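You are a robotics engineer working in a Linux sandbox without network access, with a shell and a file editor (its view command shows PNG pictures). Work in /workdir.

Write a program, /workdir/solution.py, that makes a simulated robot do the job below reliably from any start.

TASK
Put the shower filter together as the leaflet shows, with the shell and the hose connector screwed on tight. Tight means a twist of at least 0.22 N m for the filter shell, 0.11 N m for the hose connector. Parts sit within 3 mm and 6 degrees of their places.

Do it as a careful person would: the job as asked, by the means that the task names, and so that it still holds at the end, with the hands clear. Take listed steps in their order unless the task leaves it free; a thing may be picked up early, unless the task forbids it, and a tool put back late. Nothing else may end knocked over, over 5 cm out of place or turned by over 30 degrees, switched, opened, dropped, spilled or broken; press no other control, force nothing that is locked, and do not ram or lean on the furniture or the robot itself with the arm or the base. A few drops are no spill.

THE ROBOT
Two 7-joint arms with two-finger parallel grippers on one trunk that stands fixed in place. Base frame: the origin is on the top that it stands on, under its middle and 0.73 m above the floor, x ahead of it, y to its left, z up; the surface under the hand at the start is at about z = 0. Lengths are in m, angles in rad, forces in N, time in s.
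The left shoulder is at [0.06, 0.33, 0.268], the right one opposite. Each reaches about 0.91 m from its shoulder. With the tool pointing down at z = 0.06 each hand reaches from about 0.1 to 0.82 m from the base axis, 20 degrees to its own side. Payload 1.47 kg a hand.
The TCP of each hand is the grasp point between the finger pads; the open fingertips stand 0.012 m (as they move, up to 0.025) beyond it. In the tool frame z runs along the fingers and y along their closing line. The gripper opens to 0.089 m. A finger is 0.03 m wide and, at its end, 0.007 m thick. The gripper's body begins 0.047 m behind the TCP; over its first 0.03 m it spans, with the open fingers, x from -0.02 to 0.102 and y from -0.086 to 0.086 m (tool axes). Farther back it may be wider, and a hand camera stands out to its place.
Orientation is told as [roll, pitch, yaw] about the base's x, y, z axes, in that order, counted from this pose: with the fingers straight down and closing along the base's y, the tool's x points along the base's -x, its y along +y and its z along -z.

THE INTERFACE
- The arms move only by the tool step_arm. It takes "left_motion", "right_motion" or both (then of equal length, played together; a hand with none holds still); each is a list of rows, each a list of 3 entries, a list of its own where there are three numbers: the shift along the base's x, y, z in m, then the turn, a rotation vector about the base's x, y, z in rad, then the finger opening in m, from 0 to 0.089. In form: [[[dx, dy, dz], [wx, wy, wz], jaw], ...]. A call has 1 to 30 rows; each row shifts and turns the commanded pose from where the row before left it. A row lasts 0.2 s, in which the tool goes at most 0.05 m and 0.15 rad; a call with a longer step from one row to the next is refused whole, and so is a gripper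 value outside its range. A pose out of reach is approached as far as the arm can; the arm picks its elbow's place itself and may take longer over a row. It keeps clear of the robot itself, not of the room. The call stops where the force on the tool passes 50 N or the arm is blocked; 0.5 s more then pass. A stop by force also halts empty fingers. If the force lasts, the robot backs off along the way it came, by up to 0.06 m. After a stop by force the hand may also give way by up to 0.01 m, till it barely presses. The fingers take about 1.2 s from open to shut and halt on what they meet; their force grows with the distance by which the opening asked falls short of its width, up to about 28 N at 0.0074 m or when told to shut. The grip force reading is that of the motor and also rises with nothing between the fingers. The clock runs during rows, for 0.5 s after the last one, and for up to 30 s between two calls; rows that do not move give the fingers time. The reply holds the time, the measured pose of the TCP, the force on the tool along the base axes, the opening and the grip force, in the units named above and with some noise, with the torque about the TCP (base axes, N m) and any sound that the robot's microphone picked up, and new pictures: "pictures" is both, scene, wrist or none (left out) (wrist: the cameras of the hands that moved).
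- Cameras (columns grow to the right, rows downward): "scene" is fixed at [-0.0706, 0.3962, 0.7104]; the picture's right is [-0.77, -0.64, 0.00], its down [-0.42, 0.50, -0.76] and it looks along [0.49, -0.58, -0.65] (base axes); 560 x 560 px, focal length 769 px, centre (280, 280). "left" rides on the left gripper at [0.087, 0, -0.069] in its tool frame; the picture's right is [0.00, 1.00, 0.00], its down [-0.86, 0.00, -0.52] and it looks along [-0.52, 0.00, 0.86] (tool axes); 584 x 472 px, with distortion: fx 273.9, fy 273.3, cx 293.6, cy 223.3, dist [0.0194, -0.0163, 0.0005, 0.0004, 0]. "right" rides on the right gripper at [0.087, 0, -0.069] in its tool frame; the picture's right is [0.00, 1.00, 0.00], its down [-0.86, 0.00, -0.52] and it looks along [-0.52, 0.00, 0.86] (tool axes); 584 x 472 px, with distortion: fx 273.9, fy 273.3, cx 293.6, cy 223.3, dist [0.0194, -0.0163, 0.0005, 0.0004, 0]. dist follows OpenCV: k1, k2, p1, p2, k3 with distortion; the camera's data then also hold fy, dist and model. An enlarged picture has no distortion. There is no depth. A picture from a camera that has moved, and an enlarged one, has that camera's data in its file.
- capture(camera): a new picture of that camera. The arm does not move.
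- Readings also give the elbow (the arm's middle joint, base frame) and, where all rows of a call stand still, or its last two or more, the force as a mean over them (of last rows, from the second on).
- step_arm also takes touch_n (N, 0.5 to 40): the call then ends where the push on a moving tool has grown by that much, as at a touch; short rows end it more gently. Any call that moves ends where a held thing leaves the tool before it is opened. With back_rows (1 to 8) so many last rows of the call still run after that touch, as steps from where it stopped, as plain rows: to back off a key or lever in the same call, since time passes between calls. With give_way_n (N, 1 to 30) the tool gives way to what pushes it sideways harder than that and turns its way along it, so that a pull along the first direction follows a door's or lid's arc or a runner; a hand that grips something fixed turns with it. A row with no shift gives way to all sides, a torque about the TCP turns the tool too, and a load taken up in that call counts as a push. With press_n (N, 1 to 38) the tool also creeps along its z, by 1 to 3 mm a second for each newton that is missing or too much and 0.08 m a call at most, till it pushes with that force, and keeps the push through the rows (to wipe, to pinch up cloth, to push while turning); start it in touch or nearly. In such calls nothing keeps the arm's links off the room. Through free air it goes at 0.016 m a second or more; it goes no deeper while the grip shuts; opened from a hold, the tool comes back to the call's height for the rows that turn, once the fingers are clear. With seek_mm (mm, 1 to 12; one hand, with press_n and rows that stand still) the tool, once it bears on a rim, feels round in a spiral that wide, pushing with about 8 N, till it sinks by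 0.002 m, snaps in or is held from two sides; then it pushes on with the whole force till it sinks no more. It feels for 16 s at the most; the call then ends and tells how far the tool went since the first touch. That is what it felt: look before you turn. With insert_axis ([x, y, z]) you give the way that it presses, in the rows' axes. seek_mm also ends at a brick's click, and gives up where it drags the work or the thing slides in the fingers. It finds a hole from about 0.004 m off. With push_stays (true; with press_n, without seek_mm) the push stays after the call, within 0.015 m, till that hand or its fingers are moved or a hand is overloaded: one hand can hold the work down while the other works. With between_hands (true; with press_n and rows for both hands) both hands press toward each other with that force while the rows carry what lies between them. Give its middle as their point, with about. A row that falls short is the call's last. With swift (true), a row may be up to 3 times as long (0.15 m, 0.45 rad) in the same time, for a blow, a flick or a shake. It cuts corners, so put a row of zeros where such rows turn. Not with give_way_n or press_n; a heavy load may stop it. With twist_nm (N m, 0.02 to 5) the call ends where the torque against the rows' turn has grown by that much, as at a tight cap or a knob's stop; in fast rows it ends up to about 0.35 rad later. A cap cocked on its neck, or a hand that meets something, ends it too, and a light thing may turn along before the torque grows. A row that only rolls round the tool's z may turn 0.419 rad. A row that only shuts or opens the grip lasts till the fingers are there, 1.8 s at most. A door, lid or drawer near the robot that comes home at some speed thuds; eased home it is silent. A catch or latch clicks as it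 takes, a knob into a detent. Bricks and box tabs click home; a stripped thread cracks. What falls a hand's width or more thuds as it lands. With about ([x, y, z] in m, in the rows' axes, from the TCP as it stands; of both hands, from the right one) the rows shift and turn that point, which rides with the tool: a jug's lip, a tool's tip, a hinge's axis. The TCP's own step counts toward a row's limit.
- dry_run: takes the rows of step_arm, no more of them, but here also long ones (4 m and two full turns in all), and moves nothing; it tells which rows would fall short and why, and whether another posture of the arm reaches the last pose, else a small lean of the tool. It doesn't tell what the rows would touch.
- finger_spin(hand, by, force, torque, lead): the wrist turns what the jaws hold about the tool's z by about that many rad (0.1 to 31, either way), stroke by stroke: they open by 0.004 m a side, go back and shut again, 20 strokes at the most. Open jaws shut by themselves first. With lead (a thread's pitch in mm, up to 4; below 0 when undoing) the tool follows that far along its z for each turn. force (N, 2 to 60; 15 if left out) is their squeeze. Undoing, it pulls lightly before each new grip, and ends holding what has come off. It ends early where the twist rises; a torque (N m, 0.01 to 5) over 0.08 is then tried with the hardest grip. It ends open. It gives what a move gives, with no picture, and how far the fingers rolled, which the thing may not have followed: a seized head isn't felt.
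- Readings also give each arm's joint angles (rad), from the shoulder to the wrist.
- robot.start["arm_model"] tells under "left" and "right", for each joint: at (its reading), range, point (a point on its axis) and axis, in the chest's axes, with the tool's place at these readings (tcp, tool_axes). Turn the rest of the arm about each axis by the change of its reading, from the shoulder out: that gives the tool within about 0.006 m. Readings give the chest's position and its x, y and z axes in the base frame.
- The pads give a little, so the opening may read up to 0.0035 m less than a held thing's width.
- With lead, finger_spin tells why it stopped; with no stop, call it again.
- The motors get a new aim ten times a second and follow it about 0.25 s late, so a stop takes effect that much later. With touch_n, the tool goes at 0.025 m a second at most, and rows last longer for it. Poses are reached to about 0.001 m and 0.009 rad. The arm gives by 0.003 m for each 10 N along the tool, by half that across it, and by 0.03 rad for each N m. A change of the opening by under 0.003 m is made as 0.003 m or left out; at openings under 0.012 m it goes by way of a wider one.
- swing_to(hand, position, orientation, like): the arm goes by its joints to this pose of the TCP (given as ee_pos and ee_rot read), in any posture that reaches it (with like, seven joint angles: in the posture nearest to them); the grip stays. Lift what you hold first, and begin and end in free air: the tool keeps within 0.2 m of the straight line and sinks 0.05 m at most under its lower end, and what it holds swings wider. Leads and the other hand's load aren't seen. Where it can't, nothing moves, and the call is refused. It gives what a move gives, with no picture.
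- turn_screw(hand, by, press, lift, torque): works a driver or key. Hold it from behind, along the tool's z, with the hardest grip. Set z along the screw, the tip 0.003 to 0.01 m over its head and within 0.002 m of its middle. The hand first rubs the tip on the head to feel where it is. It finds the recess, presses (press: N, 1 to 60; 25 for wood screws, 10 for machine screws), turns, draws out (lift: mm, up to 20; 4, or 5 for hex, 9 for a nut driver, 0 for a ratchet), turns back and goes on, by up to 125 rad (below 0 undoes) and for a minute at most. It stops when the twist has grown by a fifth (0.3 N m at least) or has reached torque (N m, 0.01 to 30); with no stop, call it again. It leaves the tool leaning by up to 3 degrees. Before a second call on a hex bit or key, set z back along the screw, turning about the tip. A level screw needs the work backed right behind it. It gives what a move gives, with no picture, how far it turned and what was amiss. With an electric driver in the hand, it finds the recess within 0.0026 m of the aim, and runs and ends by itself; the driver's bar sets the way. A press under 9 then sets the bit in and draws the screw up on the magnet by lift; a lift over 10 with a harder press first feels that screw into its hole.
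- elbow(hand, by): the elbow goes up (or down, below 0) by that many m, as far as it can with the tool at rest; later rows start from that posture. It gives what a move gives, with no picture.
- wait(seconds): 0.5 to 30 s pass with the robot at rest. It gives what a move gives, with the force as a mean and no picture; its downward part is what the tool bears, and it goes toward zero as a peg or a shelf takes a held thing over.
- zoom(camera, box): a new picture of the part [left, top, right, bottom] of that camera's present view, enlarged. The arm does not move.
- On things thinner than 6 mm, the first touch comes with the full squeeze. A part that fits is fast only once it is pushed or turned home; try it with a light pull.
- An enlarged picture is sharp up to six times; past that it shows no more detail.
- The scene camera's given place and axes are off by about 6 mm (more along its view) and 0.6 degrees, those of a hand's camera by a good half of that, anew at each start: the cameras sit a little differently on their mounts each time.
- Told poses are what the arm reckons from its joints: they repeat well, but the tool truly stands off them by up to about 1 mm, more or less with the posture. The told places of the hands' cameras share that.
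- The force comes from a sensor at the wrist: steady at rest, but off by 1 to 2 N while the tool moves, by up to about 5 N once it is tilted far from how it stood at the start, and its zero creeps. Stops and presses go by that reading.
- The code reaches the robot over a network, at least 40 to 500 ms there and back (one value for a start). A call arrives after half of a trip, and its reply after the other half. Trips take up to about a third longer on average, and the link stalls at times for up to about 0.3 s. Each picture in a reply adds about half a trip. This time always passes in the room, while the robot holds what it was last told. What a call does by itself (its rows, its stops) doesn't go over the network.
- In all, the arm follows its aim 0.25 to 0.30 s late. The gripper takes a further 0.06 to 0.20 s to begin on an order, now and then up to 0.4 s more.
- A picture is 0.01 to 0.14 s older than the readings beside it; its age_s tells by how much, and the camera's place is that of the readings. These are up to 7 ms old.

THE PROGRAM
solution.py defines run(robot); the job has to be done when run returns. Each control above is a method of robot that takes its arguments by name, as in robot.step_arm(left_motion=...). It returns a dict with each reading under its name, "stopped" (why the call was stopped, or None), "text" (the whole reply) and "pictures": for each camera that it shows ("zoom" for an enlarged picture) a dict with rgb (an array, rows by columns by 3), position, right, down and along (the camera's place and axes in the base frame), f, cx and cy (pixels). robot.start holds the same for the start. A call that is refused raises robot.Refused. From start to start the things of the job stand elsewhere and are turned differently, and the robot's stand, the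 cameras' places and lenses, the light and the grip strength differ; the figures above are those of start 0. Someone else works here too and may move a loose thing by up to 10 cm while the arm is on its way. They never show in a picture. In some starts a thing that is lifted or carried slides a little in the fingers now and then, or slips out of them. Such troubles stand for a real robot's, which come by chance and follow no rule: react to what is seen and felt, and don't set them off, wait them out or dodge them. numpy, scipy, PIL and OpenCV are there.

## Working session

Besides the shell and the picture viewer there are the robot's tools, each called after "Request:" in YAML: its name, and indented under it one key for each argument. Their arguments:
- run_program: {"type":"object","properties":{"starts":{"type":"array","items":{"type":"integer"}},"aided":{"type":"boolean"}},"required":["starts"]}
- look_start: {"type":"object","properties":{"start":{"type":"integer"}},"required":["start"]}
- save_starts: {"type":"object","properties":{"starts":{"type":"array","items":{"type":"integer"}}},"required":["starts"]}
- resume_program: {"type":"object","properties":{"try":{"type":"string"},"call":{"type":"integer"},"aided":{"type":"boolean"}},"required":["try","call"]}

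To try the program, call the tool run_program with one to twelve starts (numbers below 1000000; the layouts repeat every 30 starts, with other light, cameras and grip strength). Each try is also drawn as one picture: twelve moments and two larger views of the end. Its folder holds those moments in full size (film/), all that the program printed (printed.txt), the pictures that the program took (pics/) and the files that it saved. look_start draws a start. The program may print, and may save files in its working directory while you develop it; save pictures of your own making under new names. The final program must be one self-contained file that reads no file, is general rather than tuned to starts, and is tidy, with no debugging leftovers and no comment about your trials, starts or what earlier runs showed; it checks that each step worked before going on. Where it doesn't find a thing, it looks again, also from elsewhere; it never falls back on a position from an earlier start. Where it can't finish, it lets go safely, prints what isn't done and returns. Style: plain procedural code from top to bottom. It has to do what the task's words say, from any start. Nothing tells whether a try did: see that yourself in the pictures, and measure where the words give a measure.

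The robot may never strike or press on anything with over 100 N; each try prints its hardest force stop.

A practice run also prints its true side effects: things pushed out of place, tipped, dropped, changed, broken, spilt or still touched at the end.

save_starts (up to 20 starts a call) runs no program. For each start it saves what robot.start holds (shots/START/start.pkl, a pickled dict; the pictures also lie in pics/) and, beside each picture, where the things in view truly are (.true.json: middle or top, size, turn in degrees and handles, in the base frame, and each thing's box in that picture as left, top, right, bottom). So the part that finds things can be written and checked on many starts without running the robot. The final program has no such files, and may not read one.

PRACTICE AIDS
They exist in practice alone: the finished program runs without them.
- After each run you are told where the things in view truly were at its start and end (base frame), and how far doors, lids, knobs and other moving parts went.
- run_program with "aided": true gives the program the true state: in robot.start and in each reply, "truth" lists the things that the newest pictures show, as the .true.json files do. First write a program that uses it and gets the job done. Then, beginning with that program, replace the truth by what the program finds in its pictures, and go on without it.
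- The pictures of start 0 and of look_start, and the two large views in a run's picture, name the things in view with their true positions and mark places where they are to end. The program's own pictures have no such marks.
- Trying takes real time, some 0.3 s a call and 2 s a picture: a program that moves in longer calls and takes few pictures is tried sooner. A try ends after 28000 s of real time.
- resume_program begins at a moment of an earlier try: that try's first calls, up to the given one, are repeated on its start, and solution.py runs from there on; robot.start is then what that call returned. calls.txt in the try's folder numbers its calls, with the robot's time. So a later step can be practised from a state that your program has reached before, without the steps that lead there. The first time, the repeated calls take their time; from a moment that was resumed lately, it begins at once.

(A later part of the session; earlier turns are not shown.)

```bash
cd /workdir && a=$(grep -m1 "add_part connector" runs/033_start0/log.txt | awk '{print $1}'); W=170 dev/lg 033_start0 $a $((a+52)) | sed 's/cpu.*//; s/F\[.*\] w/w/; s/cup\[.*t0//' | uniq -c -f2 | cut -c5-; echo; grep -B12 -m1 "cannot go" runs/033_start7/log.txt | cut -c1-230 | uniq -f3
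```

```text
  1  228 510 add_part connector
  1  228 510 take connector
  1  237 527 SEE connector 0.35 1 [471.9 -7.3 16.5] tilt 105.6 err[1.3 1.7 -1.2] t109
  1  240 532 SEE connector 0.44 2 [472.0 -8.0 16.5] tilt 104.9 err[1.8 -0.7 -1.0] t109
  1  242 538 .step_ r touch=4 [481.7 -6.4 31.0] [0.00 0.03 0.14] w43.5 g0 conn[487 -5 13] y124 t109 
  1  243 540 .step_ r [481.7 -6.4 31.3] [0.00 0.03 0.14] w30.0 g28 conn[487 -5 13] y125 t109 
  1  244 542 .step_ r [481.7 -6.0 80.7] [0.00 0.03 0.14] w29.5 g27 conn[487 -5 63] y125 t109 
  1  245 542 HELD connector 0.50 [470.8 -7.6 68.3] tilt 107.4 err[0.3 -0.1 0.1] t109 d[1.3 0.2 -2.3] was [472.0 -7.6 65.9] tilt 104.9 err[1.8 -0.3 -1.6] t109
  1  245 542 set_down right
  1  246 545 .swing r [362.7 -67.7 90.6] [-0.01 0.05 -0.01] w29.5 g28 conn[367 -68 73] y118 t111 
  1  247 551 .step_ r touch=2.5 [362.9 -67.5 41.8] [-0.01 0.05 -0.01] w29.5 g28 conn[368 -67 24] y118 t110  row 27: TOU
  1  250 555 SEE connector 0.40 1 [351.7 -68.4 28.4] tilt 109.6 err[1.2 -0.2 -0.5] t109
  1  253 559 SEE connector 0.41 2 [351.8 -68.2 27.8] tilt 109.3 err[1.4 -0.1 -1.0] t109
  1  253 559 take connector
  1  256 563 SEE connector 0.29 1 [351.0 -68.2 25.9] tilt 105.1 err[0.9 -0.3 -1.7] t109
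  1  259 568 SEE connector 0.32 2 [350.9 -68.6 25.9] tilt 104.7 err[0.8 -0.4 -1.5] t109
  1  260 568 SEE cup with shell 0.82 1 [277.4 1.9 10.0] tilt 0.0 err[-0.6 -0.1 -0.0] t0
  1  260 568 travel -> False 
  1  262 574 .step_ r touch=4 [361.8 -67.3 45.7] [-0.00 0.63 0.01] w43.5 g0 conn[367 -68 23] y113 t109 
  1  263 576 .step_ r [362.2 -67.5 45.9] [-0.00 0.63 0.01] w29.5 g28 conn[367 -67 23] y114 t109 
  1  264 578 .step_ r [362.3 -67.6 95.6] [-0.00 0.62 0.01] w29.5 g28 conn[367 -67 73] y114 t109 
  1  265 578 HELD connector 0.41 [352.5 -67.5 72.5] tilt 106.5 err[2.3 -0.4 -5.4] t109 d[-3.0 1.2 1.6] was [351.0 -68.7 75.6] tilt 104.7 err[0.9 -1.5 -1.8] t109
  1  265 578 set_down right
  1  266 580 .swing r [363.0 -67.9 101.4] [-0.00 0.67 -0.00] w29.5 g28 conn[367 -68 79] y116 t111 
  1  267 587 .step_ r touch=2.5 [362.1 -67.7 48.1] [-0.00 0.67 0.00] w29.5 g28 conn[366 -67 26] y116 t111 
  1  270 590 SEE connector 0.33 1 [349.2 -64.6 25.1] tilt 107.9 err[0.9 -0.2 -3.3] t109
  1  273 595 SEE connector 0.34 2 [349.0 -64.3 25.9] tilt 106.6 err[0.7 -0.2 -2.1] t109
  1  273 595 take connector
  1  274 597 travel -> False 
  1  276 598 SEE connector 0.32 1 [348.6 -65.0 24.9] tilt 104.3 err[0.5 -0.7 -2.5] t109
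  1  279 602 SEE connector 0.30 2 [348.8 -64.0 25.4] tilt 104.8 err[0.7 -0.3 -2.1] t109
  1  280 602 SEE cup with shell 0.81 1 [277.6 2.1 10.0] tilt 0.0 err[-0.4 0.1 -0.0] t0
  1  280 602 travel -> False 

 235 524   .swing r  [330.1 -520.3 329.9] [-0.00 -0.00 2.54] F[0.4 0.2 -0.3] M[-0.03 0.08 0.00] w72.3 g0
 236 525  .step_ l  [312.1 -110.1 39.7] [0.00 1.22 1.79] F[-0.8 -0.2 0.1] M[0.01 -0.05 0.12] w88.9 g0
 237 527  .step_ l  [303.6 -69.6 68.2] [0.00 1.22 1.79] F[-0.5 -0.3 0.0] M[0.01 -0.04 0.11] w88.9 g0
 237 527 add_part connector
 237 527   travel left
 238 527    REFUSED swing_to it found no way there; nothing moved
 239 530    .swing l  [341.8 7.1 110.9] [-1.22 0.75 0.55] F[-0.7 -0.1 -0.5] M[-0.08 -0.07 0.12] w88.9 g0
 240 530    REFUSED swing_to it found no way there; nothing moved
 242 532    .swing l  [339.0 25.1 120.5] [-1.27 0.60 0.47] F[-0.9 -0.6 -0.4] M[-0.04 -0.05 0.16] w88.9 g0
 243 532    REFUSED swing_to it found no way there; nothing moved
 243 532 PRINT Trying again: the left arm cannot go the way planned.
```

```bash
cd /workdir && a=$(grep -m1 "add_part cartridge" runs/033_start13/log.txt | awk '{print $1}'); b=$(grep -m1 "add_part ring" runs/033_start13/log.txt | awk '{print $1}');  W=300 dev/lg 033_start13 $a $b | grep -v "travel\|FOUND [^c]\|FOUND c[ou]\|find_parts\|survey" | sed 's/cpu.*//; s/M\[.*\] w/w/; s/cup\[[^]]*\] y[-0-9]* t0//' | cut -c1-220
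```

```text
 68 142 .step_ r [289.6 1.8 141.8] [2.54] F[-0.1 0.0 0.1] w0.0 g18 cart[451 -106 39] y10 t0 
 68 142 add_part cartridge
 68 142 take cartridge
 71 146 SEE cartridge 0.22 1 [450.9 -106.0 10.0] tilt 0.0 err[-0.1 -0.0 -0.0] t0
 74 152 SEE cartridge 0.23 2 [450.9 -106.0 10.0] tilt 0.0 err[-0.1 0.0 -0.0] t0
 74 152 PRINT Trying again: the cartridge is not where it was seen.
 74 152 let_go
 86 167 FOUND cartridge [450.9 -103.2 10.2] tilt 1.6 err[-0.3 2.0 0.2] t0
 86 167 add_part cartridge
 86 167 take cartridge
 90 190 SEE cartridge 0.23 1 [450.7 -106.3 10.0] tilt 0.0 err[-0.3 -0.3 -0.0] t0
 93 194 SEE cartridge 0.29 2 [427.9 -105.3 17.3] tilt 24.8 err[-11.0 0.1 4.6] t0
 94 194 SEE shell 0.50 1 [350.5 -203.4 10.0] tilt 0.0 err[-0.5 -0.4 -0.5] t0
 94 194 SEE connector 0.53 1 [428.6 -3.5 10.0] tilt 0.0 err[-0.4 0.5 -0.5] t0
 98 205 .step_ r touch=4 [450.4 -106.6 67.3] [0.30 0.32 0.73] F[0.1 -0.2 -0.5] w58.1 g0 cart[451 -106 39] y10 t0 
 99 207 .step_ r [452.3 -106.0 70.1] [0.30 0.31 0.73] F[0.8 -0.4 4.8] w48.0 g24 cart[449 -102 40] y13 t5 
 99 207 PRINT Trying again: the fingers did not close on the cartridge.
 99 207 let_go
 111 223 FOUND cartridge [445.8 -98.8 10.7] tilt 2.8 err[-0.0 1.8 0.7] t0
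 111 223 add_part cartridge
 111 223 take cartridge
 115 246 SEE cartridge 0.47 1 [445.2 -101.8 10.0] tilt 0.0 err[-0.8 0.2 -0.0] t0
 116 246 SEE shell 0.00 1 [350.4 -203.0 10.0] tilt 0.0 err[-0.6 0.0 -0.5] t0
 116 246 SEE connector 0.31 1 [433.4 -2.9 13.3] tilt 12.6 err[1.8 -1.7 2.4] t0
 118 252 .step_ l touch=4 [445.5 -101.9 64.2] [-3.14] F[0.1 0.3 -0.1] w58.1 g0 cart[446 -102 39] y14 t0 
 119 254 .step_ l [445.4 -102.0 64.3] [-3.14] F[0.3 0.0 0.5] w42.9 g27 cart[446 -102 39] y14 t0 
 120 256 .step_ l [445.0 -101.9 113.8] [-3.14] F[0.2 0.3 -1.0] w42.9 g27 cart[445 -102 89] y14 t0 
 121 256 HELD cartridge 0.40 [443.7 -102.1 58.9] tilt 0.7 err[-2.0 0.1 -1.1] t0 d[-1.1 0.4 0.6] was [444.8 -101.7 59.5] tilt 0.0 err[-1.2 0.3 -0.5] t0
 121 256 put_on left cartridge
 122 259 .swing l [286.5 -37.0 162.2] [0.01 0.01 3.14] F[-0.4 -0.1 -0.1] w11.2 g1 stopped: the held thing left the tool
 122 259 PRINT Trying again: the left arm was stopped on its way.
 122 259 let_go
 134 275 FOUND cartridge [317.9 -42.6 9.7] tilt 0.2 err[-0.2 1.4 -0.3] t0
 134 275 add_part cartridge
 134 275 take cup with strainer
 138 296 SEE cup with strainer 0.54 1 [290.0 2.1 10.0] tilt 0.0 err[-0.0 0.1 -0.0] t0
 139 296 SEE cartridge 0.02 1 [307.5 -40.2 10.0] tilt 0.0 err[-21.5 94.8 -0.0] t0
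 139 296 SEE ring 0.75 1 [264.9 -125.5 17.0] tilt 0.0 err[-0.1 -0.5 0.0] t0
 139 296 SEE connector 0.33 1 [429.4 -4.0 10.0] tilt 0.0 err[0.4 0.0 -0.5] t0
 141 303 .step_ r touch=4 [289.9 2.5 53.7] [2.36] F[0.3 -0.2 0.3] w72.8 g0 cart[329 -135 39] y29 t0 
 142 305 .step_ r [289.8 2.4 53.7] [2.36] F[0.5 -0.2 0.3] w58.7 g28 cart[329 -135 39] y29 t0 
 143 307 .step_ r [290.2 1.9 103.4] [2.36] F[0.5 0.0 -1.9] w58.7 g28 cart[329 -135 39] y29 t0 
 144 307 HELD cup with strainer 0.42 [290.4 2.2 59.5] tilt 1.0 err[-1.0 -0.0 -0.5] t0 d[-0.4 -0.5 0.2] was [290.4 1.6 59.7] tilt 0.0 err[-0.6 -0.4 -0.3] t0
 144 307 set_down right
 145 310 .swing r [262.2 42.0 104.0] [2.62] F[0.4 0.2 -1.7] w58.7 g27 cart[329 -135 39] y29 t0 
 146 317 .step_ r touch=2.5 [261.9 42.1 53.5] [2.62] F[0.1 0.2 -0.3] w58.7 g27 cart[329 -135 39] y29 t0  row 27: TOUCH
 149 320 SEE cup with strainer 0.54 1 [262.0 41.6 10.0] tilt 0.0 err[0.0 -0.4 -0.0] t0
 149 320 take cartridge
 152 324 SEE cartridge 0.00 1 [318.1 -42.7 10.0] tilt 0.0 err[-10.9 92.3 -0.0] t0
 155 328 SEE cartridge 0.02 2 [306.6 -22.3 16.6] tilt 17.7 err[-26.8 120.4 5.2] t0
 155 328 PRINT Trying again: the cartridge is not where it was seen.
 155 328 let_go
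 167 344 FOUND cartridge [312.7 -129.2 17.0] tilt 19.4 err[-7.1 2.8 5.4] t0
 167 344 add_part cartridge
 167 344 take cartridge
 171 366 SEE cartridge 0.47 1 [328.8 -134.9 10.0] tilt 0.0 err[-0.2 0.1 -0.0] t0
 172 366 SEE shell 0.73 1 [350.9 -203.3 10.0] tilt 0.0 err[-0.1 -0.3 -0.5] t0
 172 366 SEE ring 0.67 1 [264.3 -124.7 17.0] tilt 0.0 err[-0.7 0.3 -0.0] t0
 174 373 .step_ r touch=4 [328.7 -134.2 63.8] [2.36] F[0.2 0.4 0.0] w58.1 g0 cart[329 -135 39] y29 t0 
 175 376 .step_ r [328.6 -134.3 64.0] [2.36] F[0.0 0.2 0.6] w42.9 g27 cart[329 -135 39] y29 t0 
 176 378 .step_ r [328.6 -134.8 114.0] [2.36] F[0.1 0.4 -1.3] w42.9 g28 cart[329 -135 89] y29 t0 
 177 378 HELD cartridge 0.35 [328.9 -134.8 60.1] tilt 0.4 err[-0.9 0.1 0.1] t0 d[-0.3 -0.5 -0.1] was [328.8 -135.4 60.0] tilt 0.0 err[-1.2 -0.4 -0.0] t0
 177 378 put_on right cartridge
 178 380 .swing r [328.7 -135.1 180.0] [2.36] F[0.5 0.4 -1.4] w42.9 g27 cart[329 -135 155] y29 t0 
 179 381 .swing r [277.2 -27.9 180.0] [2.36] F[0.1 0.3 -0.9] w42.9 g27 cart[278 -28 155] y29 t0 
 180 383 .swing r [227.3 78.4 180.1] [-0.00 -0.01 2.36] F[0.6 0.5 -0.4] w42.9 g27 cart[228 78 155] y29 t0 
 181 384 .swing r [227.7 78.7 158.4] [0.00 -0.01 2.36] F[1.0 0.0 -0.7] w42.9 g27 cart[228 78 134] y29 t0 
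 182 384 HELD cartridge 0.46 [227.3 77.7 104.3] tilt 0.5 err[-0.5 -0.5 0.3] t0 d[0.0 0.8 0.1] was [227.8 78.2 104.4] tilt 0.1 err[-0.2 0.2 0.4] t0
 183 384 SEE cup with strainer 0.65 1 [262.3 41.6 10.0] tilt 0.0 err[0.3 -0.4 0.0] t0
 184 388 .step_ r [262.3 42.0 157.9] [0.00 -0.01 2.36] F[0.2 0.1 -1.0] w42.9 g27 cart[263 42 133] y29 t0 
 185 393 .step_ r touch=2.5 [262.2 42.1 116.7] [0.00 -0.01 2.36] F[0.2 0.5 0.4] w42.9 g27 cart[263 42 92] y29 t0  row 21: TOUCH
 186 398 .step_ r press=10 seek_=3 [263.0 43.6 96.0] [0.01 0.00 2.36] F[0.1 0.0 0.9] w42.9 g27 cart[263 43 71] y29 t1  the right tool went since the first touch: [0.0007, 0.0011, -0.0207] row 3: it sank and bears again, 
 188 402 press_home cartridge
 190 403 SEE cup with strainer 0.55 1 [262.3 42.0 10.0] tilt 0.0 err[0.3 0.0 -0.0] t0
 191 403 SEE cartridge 0.60 1 [263.1 43.1 41.8] tilt 0.2 err[0.2 0.1 -0.2] t1
 194 409 SEE cartridge 0.59 2 [263.3 43.0 41.9] tilt 0.0 err[0.3 -0.0 -0.1] t1
 194 409 press_on cartridge 0.02 12 0.09
 197 414 .step_ r touch=3 [262.6 41.6 129.4] [2.36] F[0.3 -0.3 -0.1] w20.0 g0 cart[263 43 71] y29 t1 
 198 417 .step_ r touch=4 [262.9 42.3 125.7] [2.36] F[0.5 -0.7 0.8] w20.0 g0 cart[263 43 71] y29 t1  row 8: TOUCH
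 199 420 .step_ r press=12 [263.1 43.0 124.5] [0.00 0.01 2.36] F[-0.7 -3.5 11.3] w20.9 g2 cart[263 43 70] y29 t0 
 199 420 press_on -> -0.0004999993493167987 
 200 421 add_part ring
 200 421 take ring
```

```bash
cd /workdir && wc -l src/*.py dev/shim.py && cat src/a_head.py
```

```text
  205 src/a_head.py
  125 src/b_vision.py
  203 src/c_arm.py
  107 src/d_move.py
  319 src/e_find.py
  469 src/f_steps.py
   75 dev/shim.py
 1503 total
"""Assemble the shower filter: cup, strainer, cartridge, sealing ring, shell, hose connector."""
import itertools
from types import SimpleNamespace

import cv2
import numpy as np
from scipy import ndimage
from scipy.spatial.distance import cdist
from scipy.spatial.transform import Rotation

UP = np.array([0.0, 0.0, 1.0])
SIDE = {"left": 1, "right": -1}
OTHER = {"left": "right", "right": "left"}
TOOL_DOWN = np.diag([-1.0, 1.0, -1.0])
CAMERA_PLACE = np.array([0.087, 0, -0.069, 0])
CAMERA_TILT = np.array([[0.856, 0, 0.517, 0], [0, 1, 0, 0], [-0.517, 0, 0.856, 0], [0, 0, 0, 1]])
MAST = np.array([[[-0.12, -0.03, 0.08], [0.077, 0.03, 0.11]], [[-0.057, -0.057, 0], [0.057, 0.057, 0.09]],
                 [[-0.15, -0.03, 0], [0.025, 0.03, 1.2]]])
OPEN = 0.089
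GIVE = 0.00038
STATIONS = [(0.41, 0.2, 0.42, 0.0), (0.34, 0.17, 0.36, 0.5), (0.42, 0.38, 0.38, 0.0), (0.33, 0.22, 0.4, -2.6)]
BOARD_HALF = np.array([0.14, 0.25])
BOARD_TOP = 0.01
RAILS = np.array([-0.055, -0.125, 0.0]), np.array([0.04, 0.022, 0.017])
LEAFLET = np.array([0.193, 0.42, 0.265])

# Every part is a body of revolution. Its half section is a list of corners in mm:
# (radius, height, whether the corner shows as an edge, colour of the face up to the next corner).
# A pose is (middle of the foot, unit axis).
SECTIONS = {
    "cup": [(0, 0, 0, ""), (21.5, 0, 0, ""), (21.5, 13, 1, "white"), (29.8, 20.2, 1, "white"),
            (29.8, 25.6, 1, "blue"), (29.8, 37.4, 1, "white"), (29.8, 39.8, 1, "white"), (26.2, 39.8, 0, "white"),
            (26.2, 55.8, 1, "white"), (23.4, 55.8, 1, "white"), (23.4, 24, 0, "white"), (0, 24, 0, "")],
    "strainer": [(0, 0, 0, "blue"), (22.85, 0.4, 1, "blue"), (22.85, 7.4, 1, "blue"), (21, 8.2, 1, "white"),
                 (11.5, 8.3, 1, "blue"), (5.9, 8.3, 0, "blue"), (6, 48.8, 1, "blue"), (0, 50, 0, "")],
    "cartridge": [(6.6, 0.4, 1, "green"), (22.3, 0.4, 1, "green"), (22.3, 5.6, 1, "cream"), (22.3, 52.3, 1, "green"),
                  (22.3, 57.2, 1, "green"), (6.6, 57.2, 1, "")],
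    "ring": [(26.6, 0.3, 1, "red"), (29.8, 0.3, 1, "red"), (29.8, 5.8, 1, "red"), (26.6, 5.8, 1, "red")],
    "shell": [(0, 52, 0, "white"), (26.5, 45, 0, "white"), (26.5, 0, 1, "white"), (29.8, 0, 1, "white"),
              (29.8, 47.5, 1, "white"), (10.1, 59.3, 1, ""), (10.1, 68.8, 1, ""), (0, 68.8, 0, "")],
    "connector": [(0, 14, 0, ""), (10.8, 14, 0, "steel"), (10.8, 0, 1, ""), (14.7, 0, 1, "steel"),
                  (14.7, 14.5, 1, "steel"), (10, 21.2, 1, ""), (8.6, 21.2, 0, "steel"), (8.6, 34, 1, "steel"),
                  (5, 35, 1, "steel"), (0, 35, 0, "")],
}
ORDER = ["strainer", "cartridge", "ring", "shell", "connector"]
SYMMETRIC = ["cartridge", "ring"]
STAGES = ["cup"] + [f"cup with {name}" for name in ORDER]
SEAT = {"cup": 0.0, "strainer": 0.024, "cartridge": 0.032, "ring": 0.04, "shell": 0.046, "connector": 0.1025}
ENTERED = {"strainer": 0.052, "cartridge": 0.052, "ring": 0.1, "shell": 0.06, "connector": 0.112}
LOWERED = {"strainer": 0.02, "cartridge": 0.028, "ring": 0.0905, "shell": 0.051, "connector": 0.103}

TIGHT = {"shell": 0.22, "connector": 0.11}
TWIST = {"shell": 0.38, "connector": 0.22}
STIFFNESS = 7.0
LONG_STROKE, SHORT_STROKE = 4.2, 0.4
HOLD_BEARINGS = [-1.7, -1.57, -1.85, -1.35]
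SITE = np.array([[0.2, -0.2], [0.33, 0.06]])
HOVER = 0.07
MOST_SETBACKS = 5

# Height, radius, main colour and its height, tilt when lying, and the grasp: width, height, depth behind the fingertips.
SIZES = {
    "cup": (0.056, 0.03, "white", 0.036, 1.6, 0.059, 0.034, 0.011),
    "strainer": (0.05, 0.023, "blue", 0.015, 1.95, 0.012, 0.042, 0.008),
    "cartridge": (0.058, 0.0225, "green", 0.05, 1.57, 0.044, 0.042, 0.011),
    "ring": (0.006, 0.03, "red", 0.003, 1.57, 0.035, 0.0026, 0.0),
    "shell": (0.069, 0.03, "white", 0.036, 1.57, 0.059, 0.036, 0.012),
    "connector": (0.035, 0.015, "steel", 0.017, 1.9, 0.03, 0.01, 0.007),
    "cup with strainer": (0.074, 0.03, "white", 0.036, 1.6, 0.059, 0.034, 0.011),
    "cup with cartridge": (0.09, 0.03, "green", 0.087, 1.65, 0.059, 0.036, 0.008),
    "cup with ring": (0.09, 0.03, "green", 0.087, 1.6, 0.059, 0.036, 0.008),
    "cup with shell": (0.115, 0.03, "white", 0.075, 1.57, 0.059, 0.08, 0.012),
    "cup with connector": (0.1375, 0.03, "white", 0.075, 1.57, 0.059, 0.089, 0.009),
}
HEIGHT, RADIUS, MAIN_COLOUR, COLOUR_HEIGHT, LYING_TILT, WIDTH, GRASP_HEIGHT, GRASP_DEPTH = (
    dict(zip(SIZES, column)) for column in zip(*SIZES.values()))
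FREE, RESTING, LEVEL = (0.004, 0.003, 0.15), (0.004, 0.0005, 0.15), (0.004, 1e-6, 1e-6)
SEEN, CLEAR = 0.25, 0.42
FIELDS = {}

# Each colour is a stretch in the plane (log red/green, log blue/green): its two ends and its width.
COLOURS = {
    "blue": ((-0.2, 0.17), (-0.8, 0.55), 0.08), "teal": ((-0.28, -0.03), (-0.5, 0.0), 0.06),
    "green": ((-0.36, -0.23), (-0.65, -0.44), 0.07), "white": ((-0.03, -0.01), (0.03, -0.07), 0.055),
    "wood": ((0.12, -0.23), (0.4, -0.52), 0.055), "yellow": ((0.04, -0.52), (0.22, -1.2), 0.06),
    "red": ((0.5, -0.12), (1.3, -0.27), 0.12), "cream": ((-0.1, -0.15), (0.06, -0.16), 0.07),
    "steel": ((-0.08, -0.03), (0.03, -0.07), 0.07),
}


class Setback(Exception):
    """A step did not work and has to be tried anew."""


# ---------------------------------------------------------------- geometry

def unit(v):
    return np.asarray(v, float) / (np.linalg.norm(v, axis=-1, keepdims=True) + 1e-12)


def turn(vector):
    return cv2.Rodrigues(np.array(vector, float))[0]


def turn_vector(rot):
    return Rotation.from_matrix(rot).as_rotvec()


def frame(z, x):
    """Axes (as columns) with this z and an x as near as can be to the given one."""
    z = unit(z)
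    x = np.asarray(x, float) + [1e-7, 2e-7, 0]
    x = unit(x - z * (x @ z))
    return np.stack([x, np.cross(z, x), z], 1)


def direction(bearing, tilt=np.pi / 2):
    return np.array([np.cos(bearing) * np.sin(tilt), np.sin(bearing) * np.sin(tilt), np.cos(tilt)])


def angle(a, b):
    return float(np.arccos(np.clip(np.dot(a, b), -1, 1)))


def middle(name, pose):
    return pose[0] + pose[1] * HEIGHT[name] / 2


def sections(name):
    """The half sections (corners in m, edge flags, colours) of a part or of the cup with the parts fitted so far."""
    seats = {name: 0} if name in SECTIONS else {part: SEAT[part] for part in ["cup"] + ORDER[:STAGES.index(name)]}
    columns = [(seat, *zip(*SECTIONS[part])) for part, seat in seats.items()]
    return [(np.column_stack([r, z]) / 1000 + [0, seat], np.array(edge, bool), tint) for seat, r, z, edge, tint in columns]


def part_distance(name, pose, points):
    """Signed distance of points from a part's surface."""
    if name not in FIELDS:
        solid = np.zeros((1400, 800), np.uint8)
        for (corners, _, _), side in itertools.product(sections(name), (1, -1)):
            cv2.fillPoly(solid, [np.round(corners * [side, 1] * 8000 + [400, 120]).astype(np.int32)], 1)
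        FIELDS[name] = (ndimage.distance_transform_edt(1 - solid) - ndimage.distance_transform_edt(solid)) / 8000
    offset = points - pose[0]
    z = offset @ pose[1]
    r = np.sqrt(np.maximum(np.einsum("...i,...i", offset, offset) - z * z, 0))
    zc, rc = np.clip(z, -0.014, 0.159), np.minimum(r, 0.049)
    near = FIELDS[name][(zc * 8000 + 120.5).astype(int), (rc * 8000 + 400.5).astype(int)]
    far = np.hypot(np.maximum(r - RADIUS[name], 0), z - np.clip(z, 0, HEIGHT[name]))
    return np.where(far > 0.01, np.maximum(near, far), near)


def circles(corners, spacing):
    """Points about `spacing` apart on circles (radius, height), their tangents and their circle's index."""
    counts = np.maximum(4, (2 * np.pi * corners[:, 0] / spacing).astype(int))
    index = np.repeat(np.arange(len(corners)), counts)
    phi = np.concatenate([np.arange(n) * 2 * np.pi / n for n in counts])
    r, z = corners[index].T
    return np.stack([r * np.cos(phi), r * np.sin(phi), z], 1), np.stack([-np.sin(phi), np.cos(phi), 0 * z], 1), index


def surface(name, pose, spacing):
    """Points spread over a part's faces, with the colour and the outward normal of each."""
    rings, colours, slopes = [], [], []
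    for corners, _, tints in sections(name):
        for a, b, tint in zip(corners, np.roll(corners, -1, 0), tints):
            n = max(1, round(np.linalg.norm(b - a) / spacing))
            rings += [a + (b - a) * (i + 0.5) / n for i in range(n)]
            colours += [tint] * n
            slopes += [unit(b - a)] * n
    points, tangents, index = circles(np.array(rings), spacing)
    dr, dz = np.array(slopes)[index].T[..., None]
    axes = frame(pose[1], [1, 0, 0])
    return pose[0] + points @ axes.T, np.array(colours)[index], (np.cross(tangents, UP) * dz - UP * dr) @ axes.T


def outline(name, pose, eye, spacing):
    """Points and tangents of a part's edges and of its silhouette as seen from `eye`."""
    axes = frame(pose[1], eye - pose[0])
    ex, _, ez = (eye - pose[0]) @ axes
    lines = []
    for corners, edges, _ in sections(name):
        lines.append(circles(corners[edges], spacing)[:2])
        for a, b in zip(corners, np.roll(corners, -1, 0)):
            dr, dz = b - a
            cos = (dz * a[0] + dr * (ez - a[1])) / (dz * ex + 1e-12)
            if dz > 0.002 and abs(cos) < 1 and a[0] > 0:
                n = max(1, round(np.hypot(dr, dz) / spacing))
                r, z = (a + np.outer((np.arange(n) + 0.5) / n, b - a)).T
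                for sin in np.sqrt(1 - cos * cos) * np.array([1, -1]):
                    lines.append((np.stack([r * cos, r * sin, z], 1), np.tile(unit([dr * cos, dr * sin, dz]), (n, 1))))
    points, tangents = (np.concatenate(column) for column in zip(*lines))
    return pose[0] + points @ axes.T, tangents @ axes.T


def rest_height(name, axis):
    """How high a part's middle is over a level top that it rests on."""
    r, z = np.vstack([section[0] for section in sections(name)]).T
    return -((z - HEIGHT[name] / 2) * axis[2] - r * np.hypot(*axis[:2])).min()


def fingertip(jaw):
    """How far the fingertips stand beyond the TCP at this opening."""
    return float(np.interp(jaw, [0, 0.02, 0.044, 0.054, 0.07, 0.089], [0.0248, 0.025, 0.0232, 0.0218, 0.0185, 0.012]))
```

```bash
cd /workdir && cat src/b_vision.py
```

```text
# ---------------------------------------------------------------- pictures

def make_view(picture, tool, jaw, mount):
    """A picture with its camera; `mount` (shift, turn) is the hand's running camera correction."""
    rgb = picture["rgb"].astype(np.float32)
    return {"log": np.log(rgb + 20), "size": np.array(rgb.shape[1::-1]), "f": picture["f"],
            "centre": np.array([picture["cx"], picture["cy"]]) - 0.5, "place": np.array(picture["position"]),
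            "axes": frame(picture["along"], picture["right"]), "tool": tool, "jaw": jaw, "mount": mount}


def camera(view):
    return view["place"] + view["axes"] @ view["mount"][:3], view["axes"] @ turn(view["mount"][3:])


def project(view, points):
    eye, axes = camera(view)
    local = (points - eye) @ axes
    return view["centre"] + view["f"] * local[..., :2] / np.maximum(local[..., 2:], 1e-3)


def scale_at(view, point):
    """Pixels per metre at a point."""
    eye, axes = camera(view)
    return view["f"] / max((point - eye) @ axes[:, 2], 0.03)


def in_picture(view, points, border=3):
    pixels = project(view, points)
    return np.all((pixels > border) & (pixels < view["size"] - 1 - border), axis=-1)


def sample(image, pixels):
    return cv2.remap(image, pixels.astype(np.float32), None, cv2.INTER_LINEAR, borderMode=cv2.BORDER_REPLICATE)


def visible(view, points, bodies):
    """Which points are in the picture and hidden neither by the fingers nor by `bodies` (name: pose)."""
    rays = unit(camera(view)[0] - points)
    seen = in_picture(view, points)
    for name, pose in bodies.items():
        nearest = np.einsum("ij,ij->i", middle(name, pose) - points, rays)
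        miss = np.linalg.norm(points + rays * nearest[:, None] - middle(name, pose), axis=1)
        size = np.hypot(RADIUS[name], HEIGHT[name] / 2)
        test = seen & (miss < size) & (nearest > -size)
        steps = np.maximum(nearest[test] - size, 0)[:, None] + np.arange(0.001, 2 * size, 0.0013)
        along = points[test, None] + steps[..., None] * rays[test, None]
        seen[test] = part_distance(name, pose, along).min(axis=1, initial=1) > -0.0003
    position, rot = view["tool"]
    start, way = (points - position) @ rot, rays @ rot + 1e-9
    half, tip = view["jaw"] / 2, fingertip(view["jaw"])
    for box in ([[-0.0165, half - 0.0005, -0.02], [0.0165, half + 0.009, tip + 0.001]],
                [[-0.0165, half, -0.02], [0.0165, half + 0.015, tip - 0.008]],
                [[-0.02, half - 0.01, -0.06], [0.02, half + 0.03, tip - 0.04]]):
        for side in (1, -1):
            cuts = (np.array(box)[:, None] * [1, side, 1] - start) / way
            seen &= np.maximum(cuts.min(0).max(1), 0) > cuts.max(0).min(1)
    return seen


def seen_edges(name, pose, view, others, spacing):
    """The visible edge points of a part, their pixels and their normals in the picture."""
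    points, tangents = outline(name, pose, camera(view)[0], spacing)
    seen = visible(view, points, {**others, name: pose})
    points, tangents = points[seen], tangents[seen]
    pixels = project(view, points)
    return points, pixels, unit(project(view, points + tangents * 1e-4) - pixels)[:, ::-1] * [1, -1]


def gradients(view):
    if "gradients" not in view:
        smooth = cv2.GaussianBlur(view["log"], (0, 0), 1.0)
        view["gradients"] = cv2.Sobel(smooth, -1, 1, 0) / 8, cv2.Sobel(smooth, -1, 0, 1) / 8
    return view["gradients"]


def edge_strength(gx, gy, nx, ny, half):
    """0 to 1: how clear an edge with normal (nx, ny) these colour gradients make."""
    across = ((gx * nx + gy * ny) ** 2).sum(-1)
    return across / (across + half ** 2) * (across / ((gx * gx + gy * gy).sum(-1) + 1e-9)) ** 3


def match_edges(name, pose, view, others, reach):
    """For each edge point: the point, the way in which it is measured, its miss (m) and its clearness."""
    points, pixels, normals = seen_edges(name, pose, view, others, 0.0018)
    if not len(points):
        return points, points, np.zeros(0), np.zeros(0)
    eye, axes = camera(view)
    local = (points - eye) @ axes
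    way = np.column_stack([normals, -(normals * local[:, :2]).sum(1) / local[:, 2]]) * view["f"] / local[:, 2:]
    span = max(reach * scale_at(view, points.mean(0)), 1.2)
    steps = np.arange(-round(8 * span), round(8 * span) + 1) / 4
    gx, gy = (sample(g, pixels[:, None] + steps[:, None] * normals[:, None]) for g in gradients(view))
    nx, ny = normals[:, 0, None, None], normals[:, 1, None, None]
    strength = edge_strength(gx, gy, nx, ny, 0.06)
    steep = ((gx * nx + gy * ny) ** 2).sum(-1)
    steep = ndimage.gaussian_filter1d(steep, 2, axis=1, mode="nearest")
    peak = np.pad((steep[:, 1:-1] >= steep[:, :-2]) & (steep[:, 1:-1] >= steep[:, 2:]), ((0, 0), (1, 1)))
    best = np.argmax(peak * strength * steep ** 0.15 * np.exp(-0.5 * (steps / span) ** 2), axis=1)
    gain = np.linalg.norm(way, axis=1)
    return points, way @ axes.T / gain[:, None], steps[best] / gain, (peak * strength)[np.arange(len(best)), best]


def fit(name, pose, views, others, loose=FREE, mount=None, reaches=(0.002, 0.0015, 0.001, 0.0007, 0.0005, 0.0005)):
    """Pull a pose onto the pictures' edges; `loose` is its doubt (sideways, up, tilt). Corrects a given `mount` too."""
    spread = np.r_[np.repeat(loose, [2, 1, 3]), np.repeat([1e-8, 1e-8] if mount is None else [0.003, 0.006], 3)]
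    moved = np.r_[np.zeros(6), np.zeros(6) if mount is None else mount]
    for reach in reaches:
        centre = middle(name, pose)
        system, pull = np.diag(spread ** -2.0), -moved / spread ** 2
        for view in views:
            points, way, miss, clear = match_edges(name, pose, view, others, reach)
            eye, axes = camera(view)
            rows = np.hstack([way, np.cross(points - centre, way), -way @ axes, -np.cross(points - eye, way) @ axes])
            weight = clear / (1 + (miss / reach) ** 2) / (0.001 + 1.5 / scale_at(view, centre)) ** 2
            system += rows.T @ (rows * weight[:, None])
            pull += rows.T @ (weight * miss)
        change = np.linalg.solve(system, pull)
        moved += change
        axis = turn(change[3:6]) @ pose[1]
        pose = centre + change[:3] - axis * HEIGHT[name] / 2, axis
        if mount is not None:
            mount += change[6:]
    return pose
```

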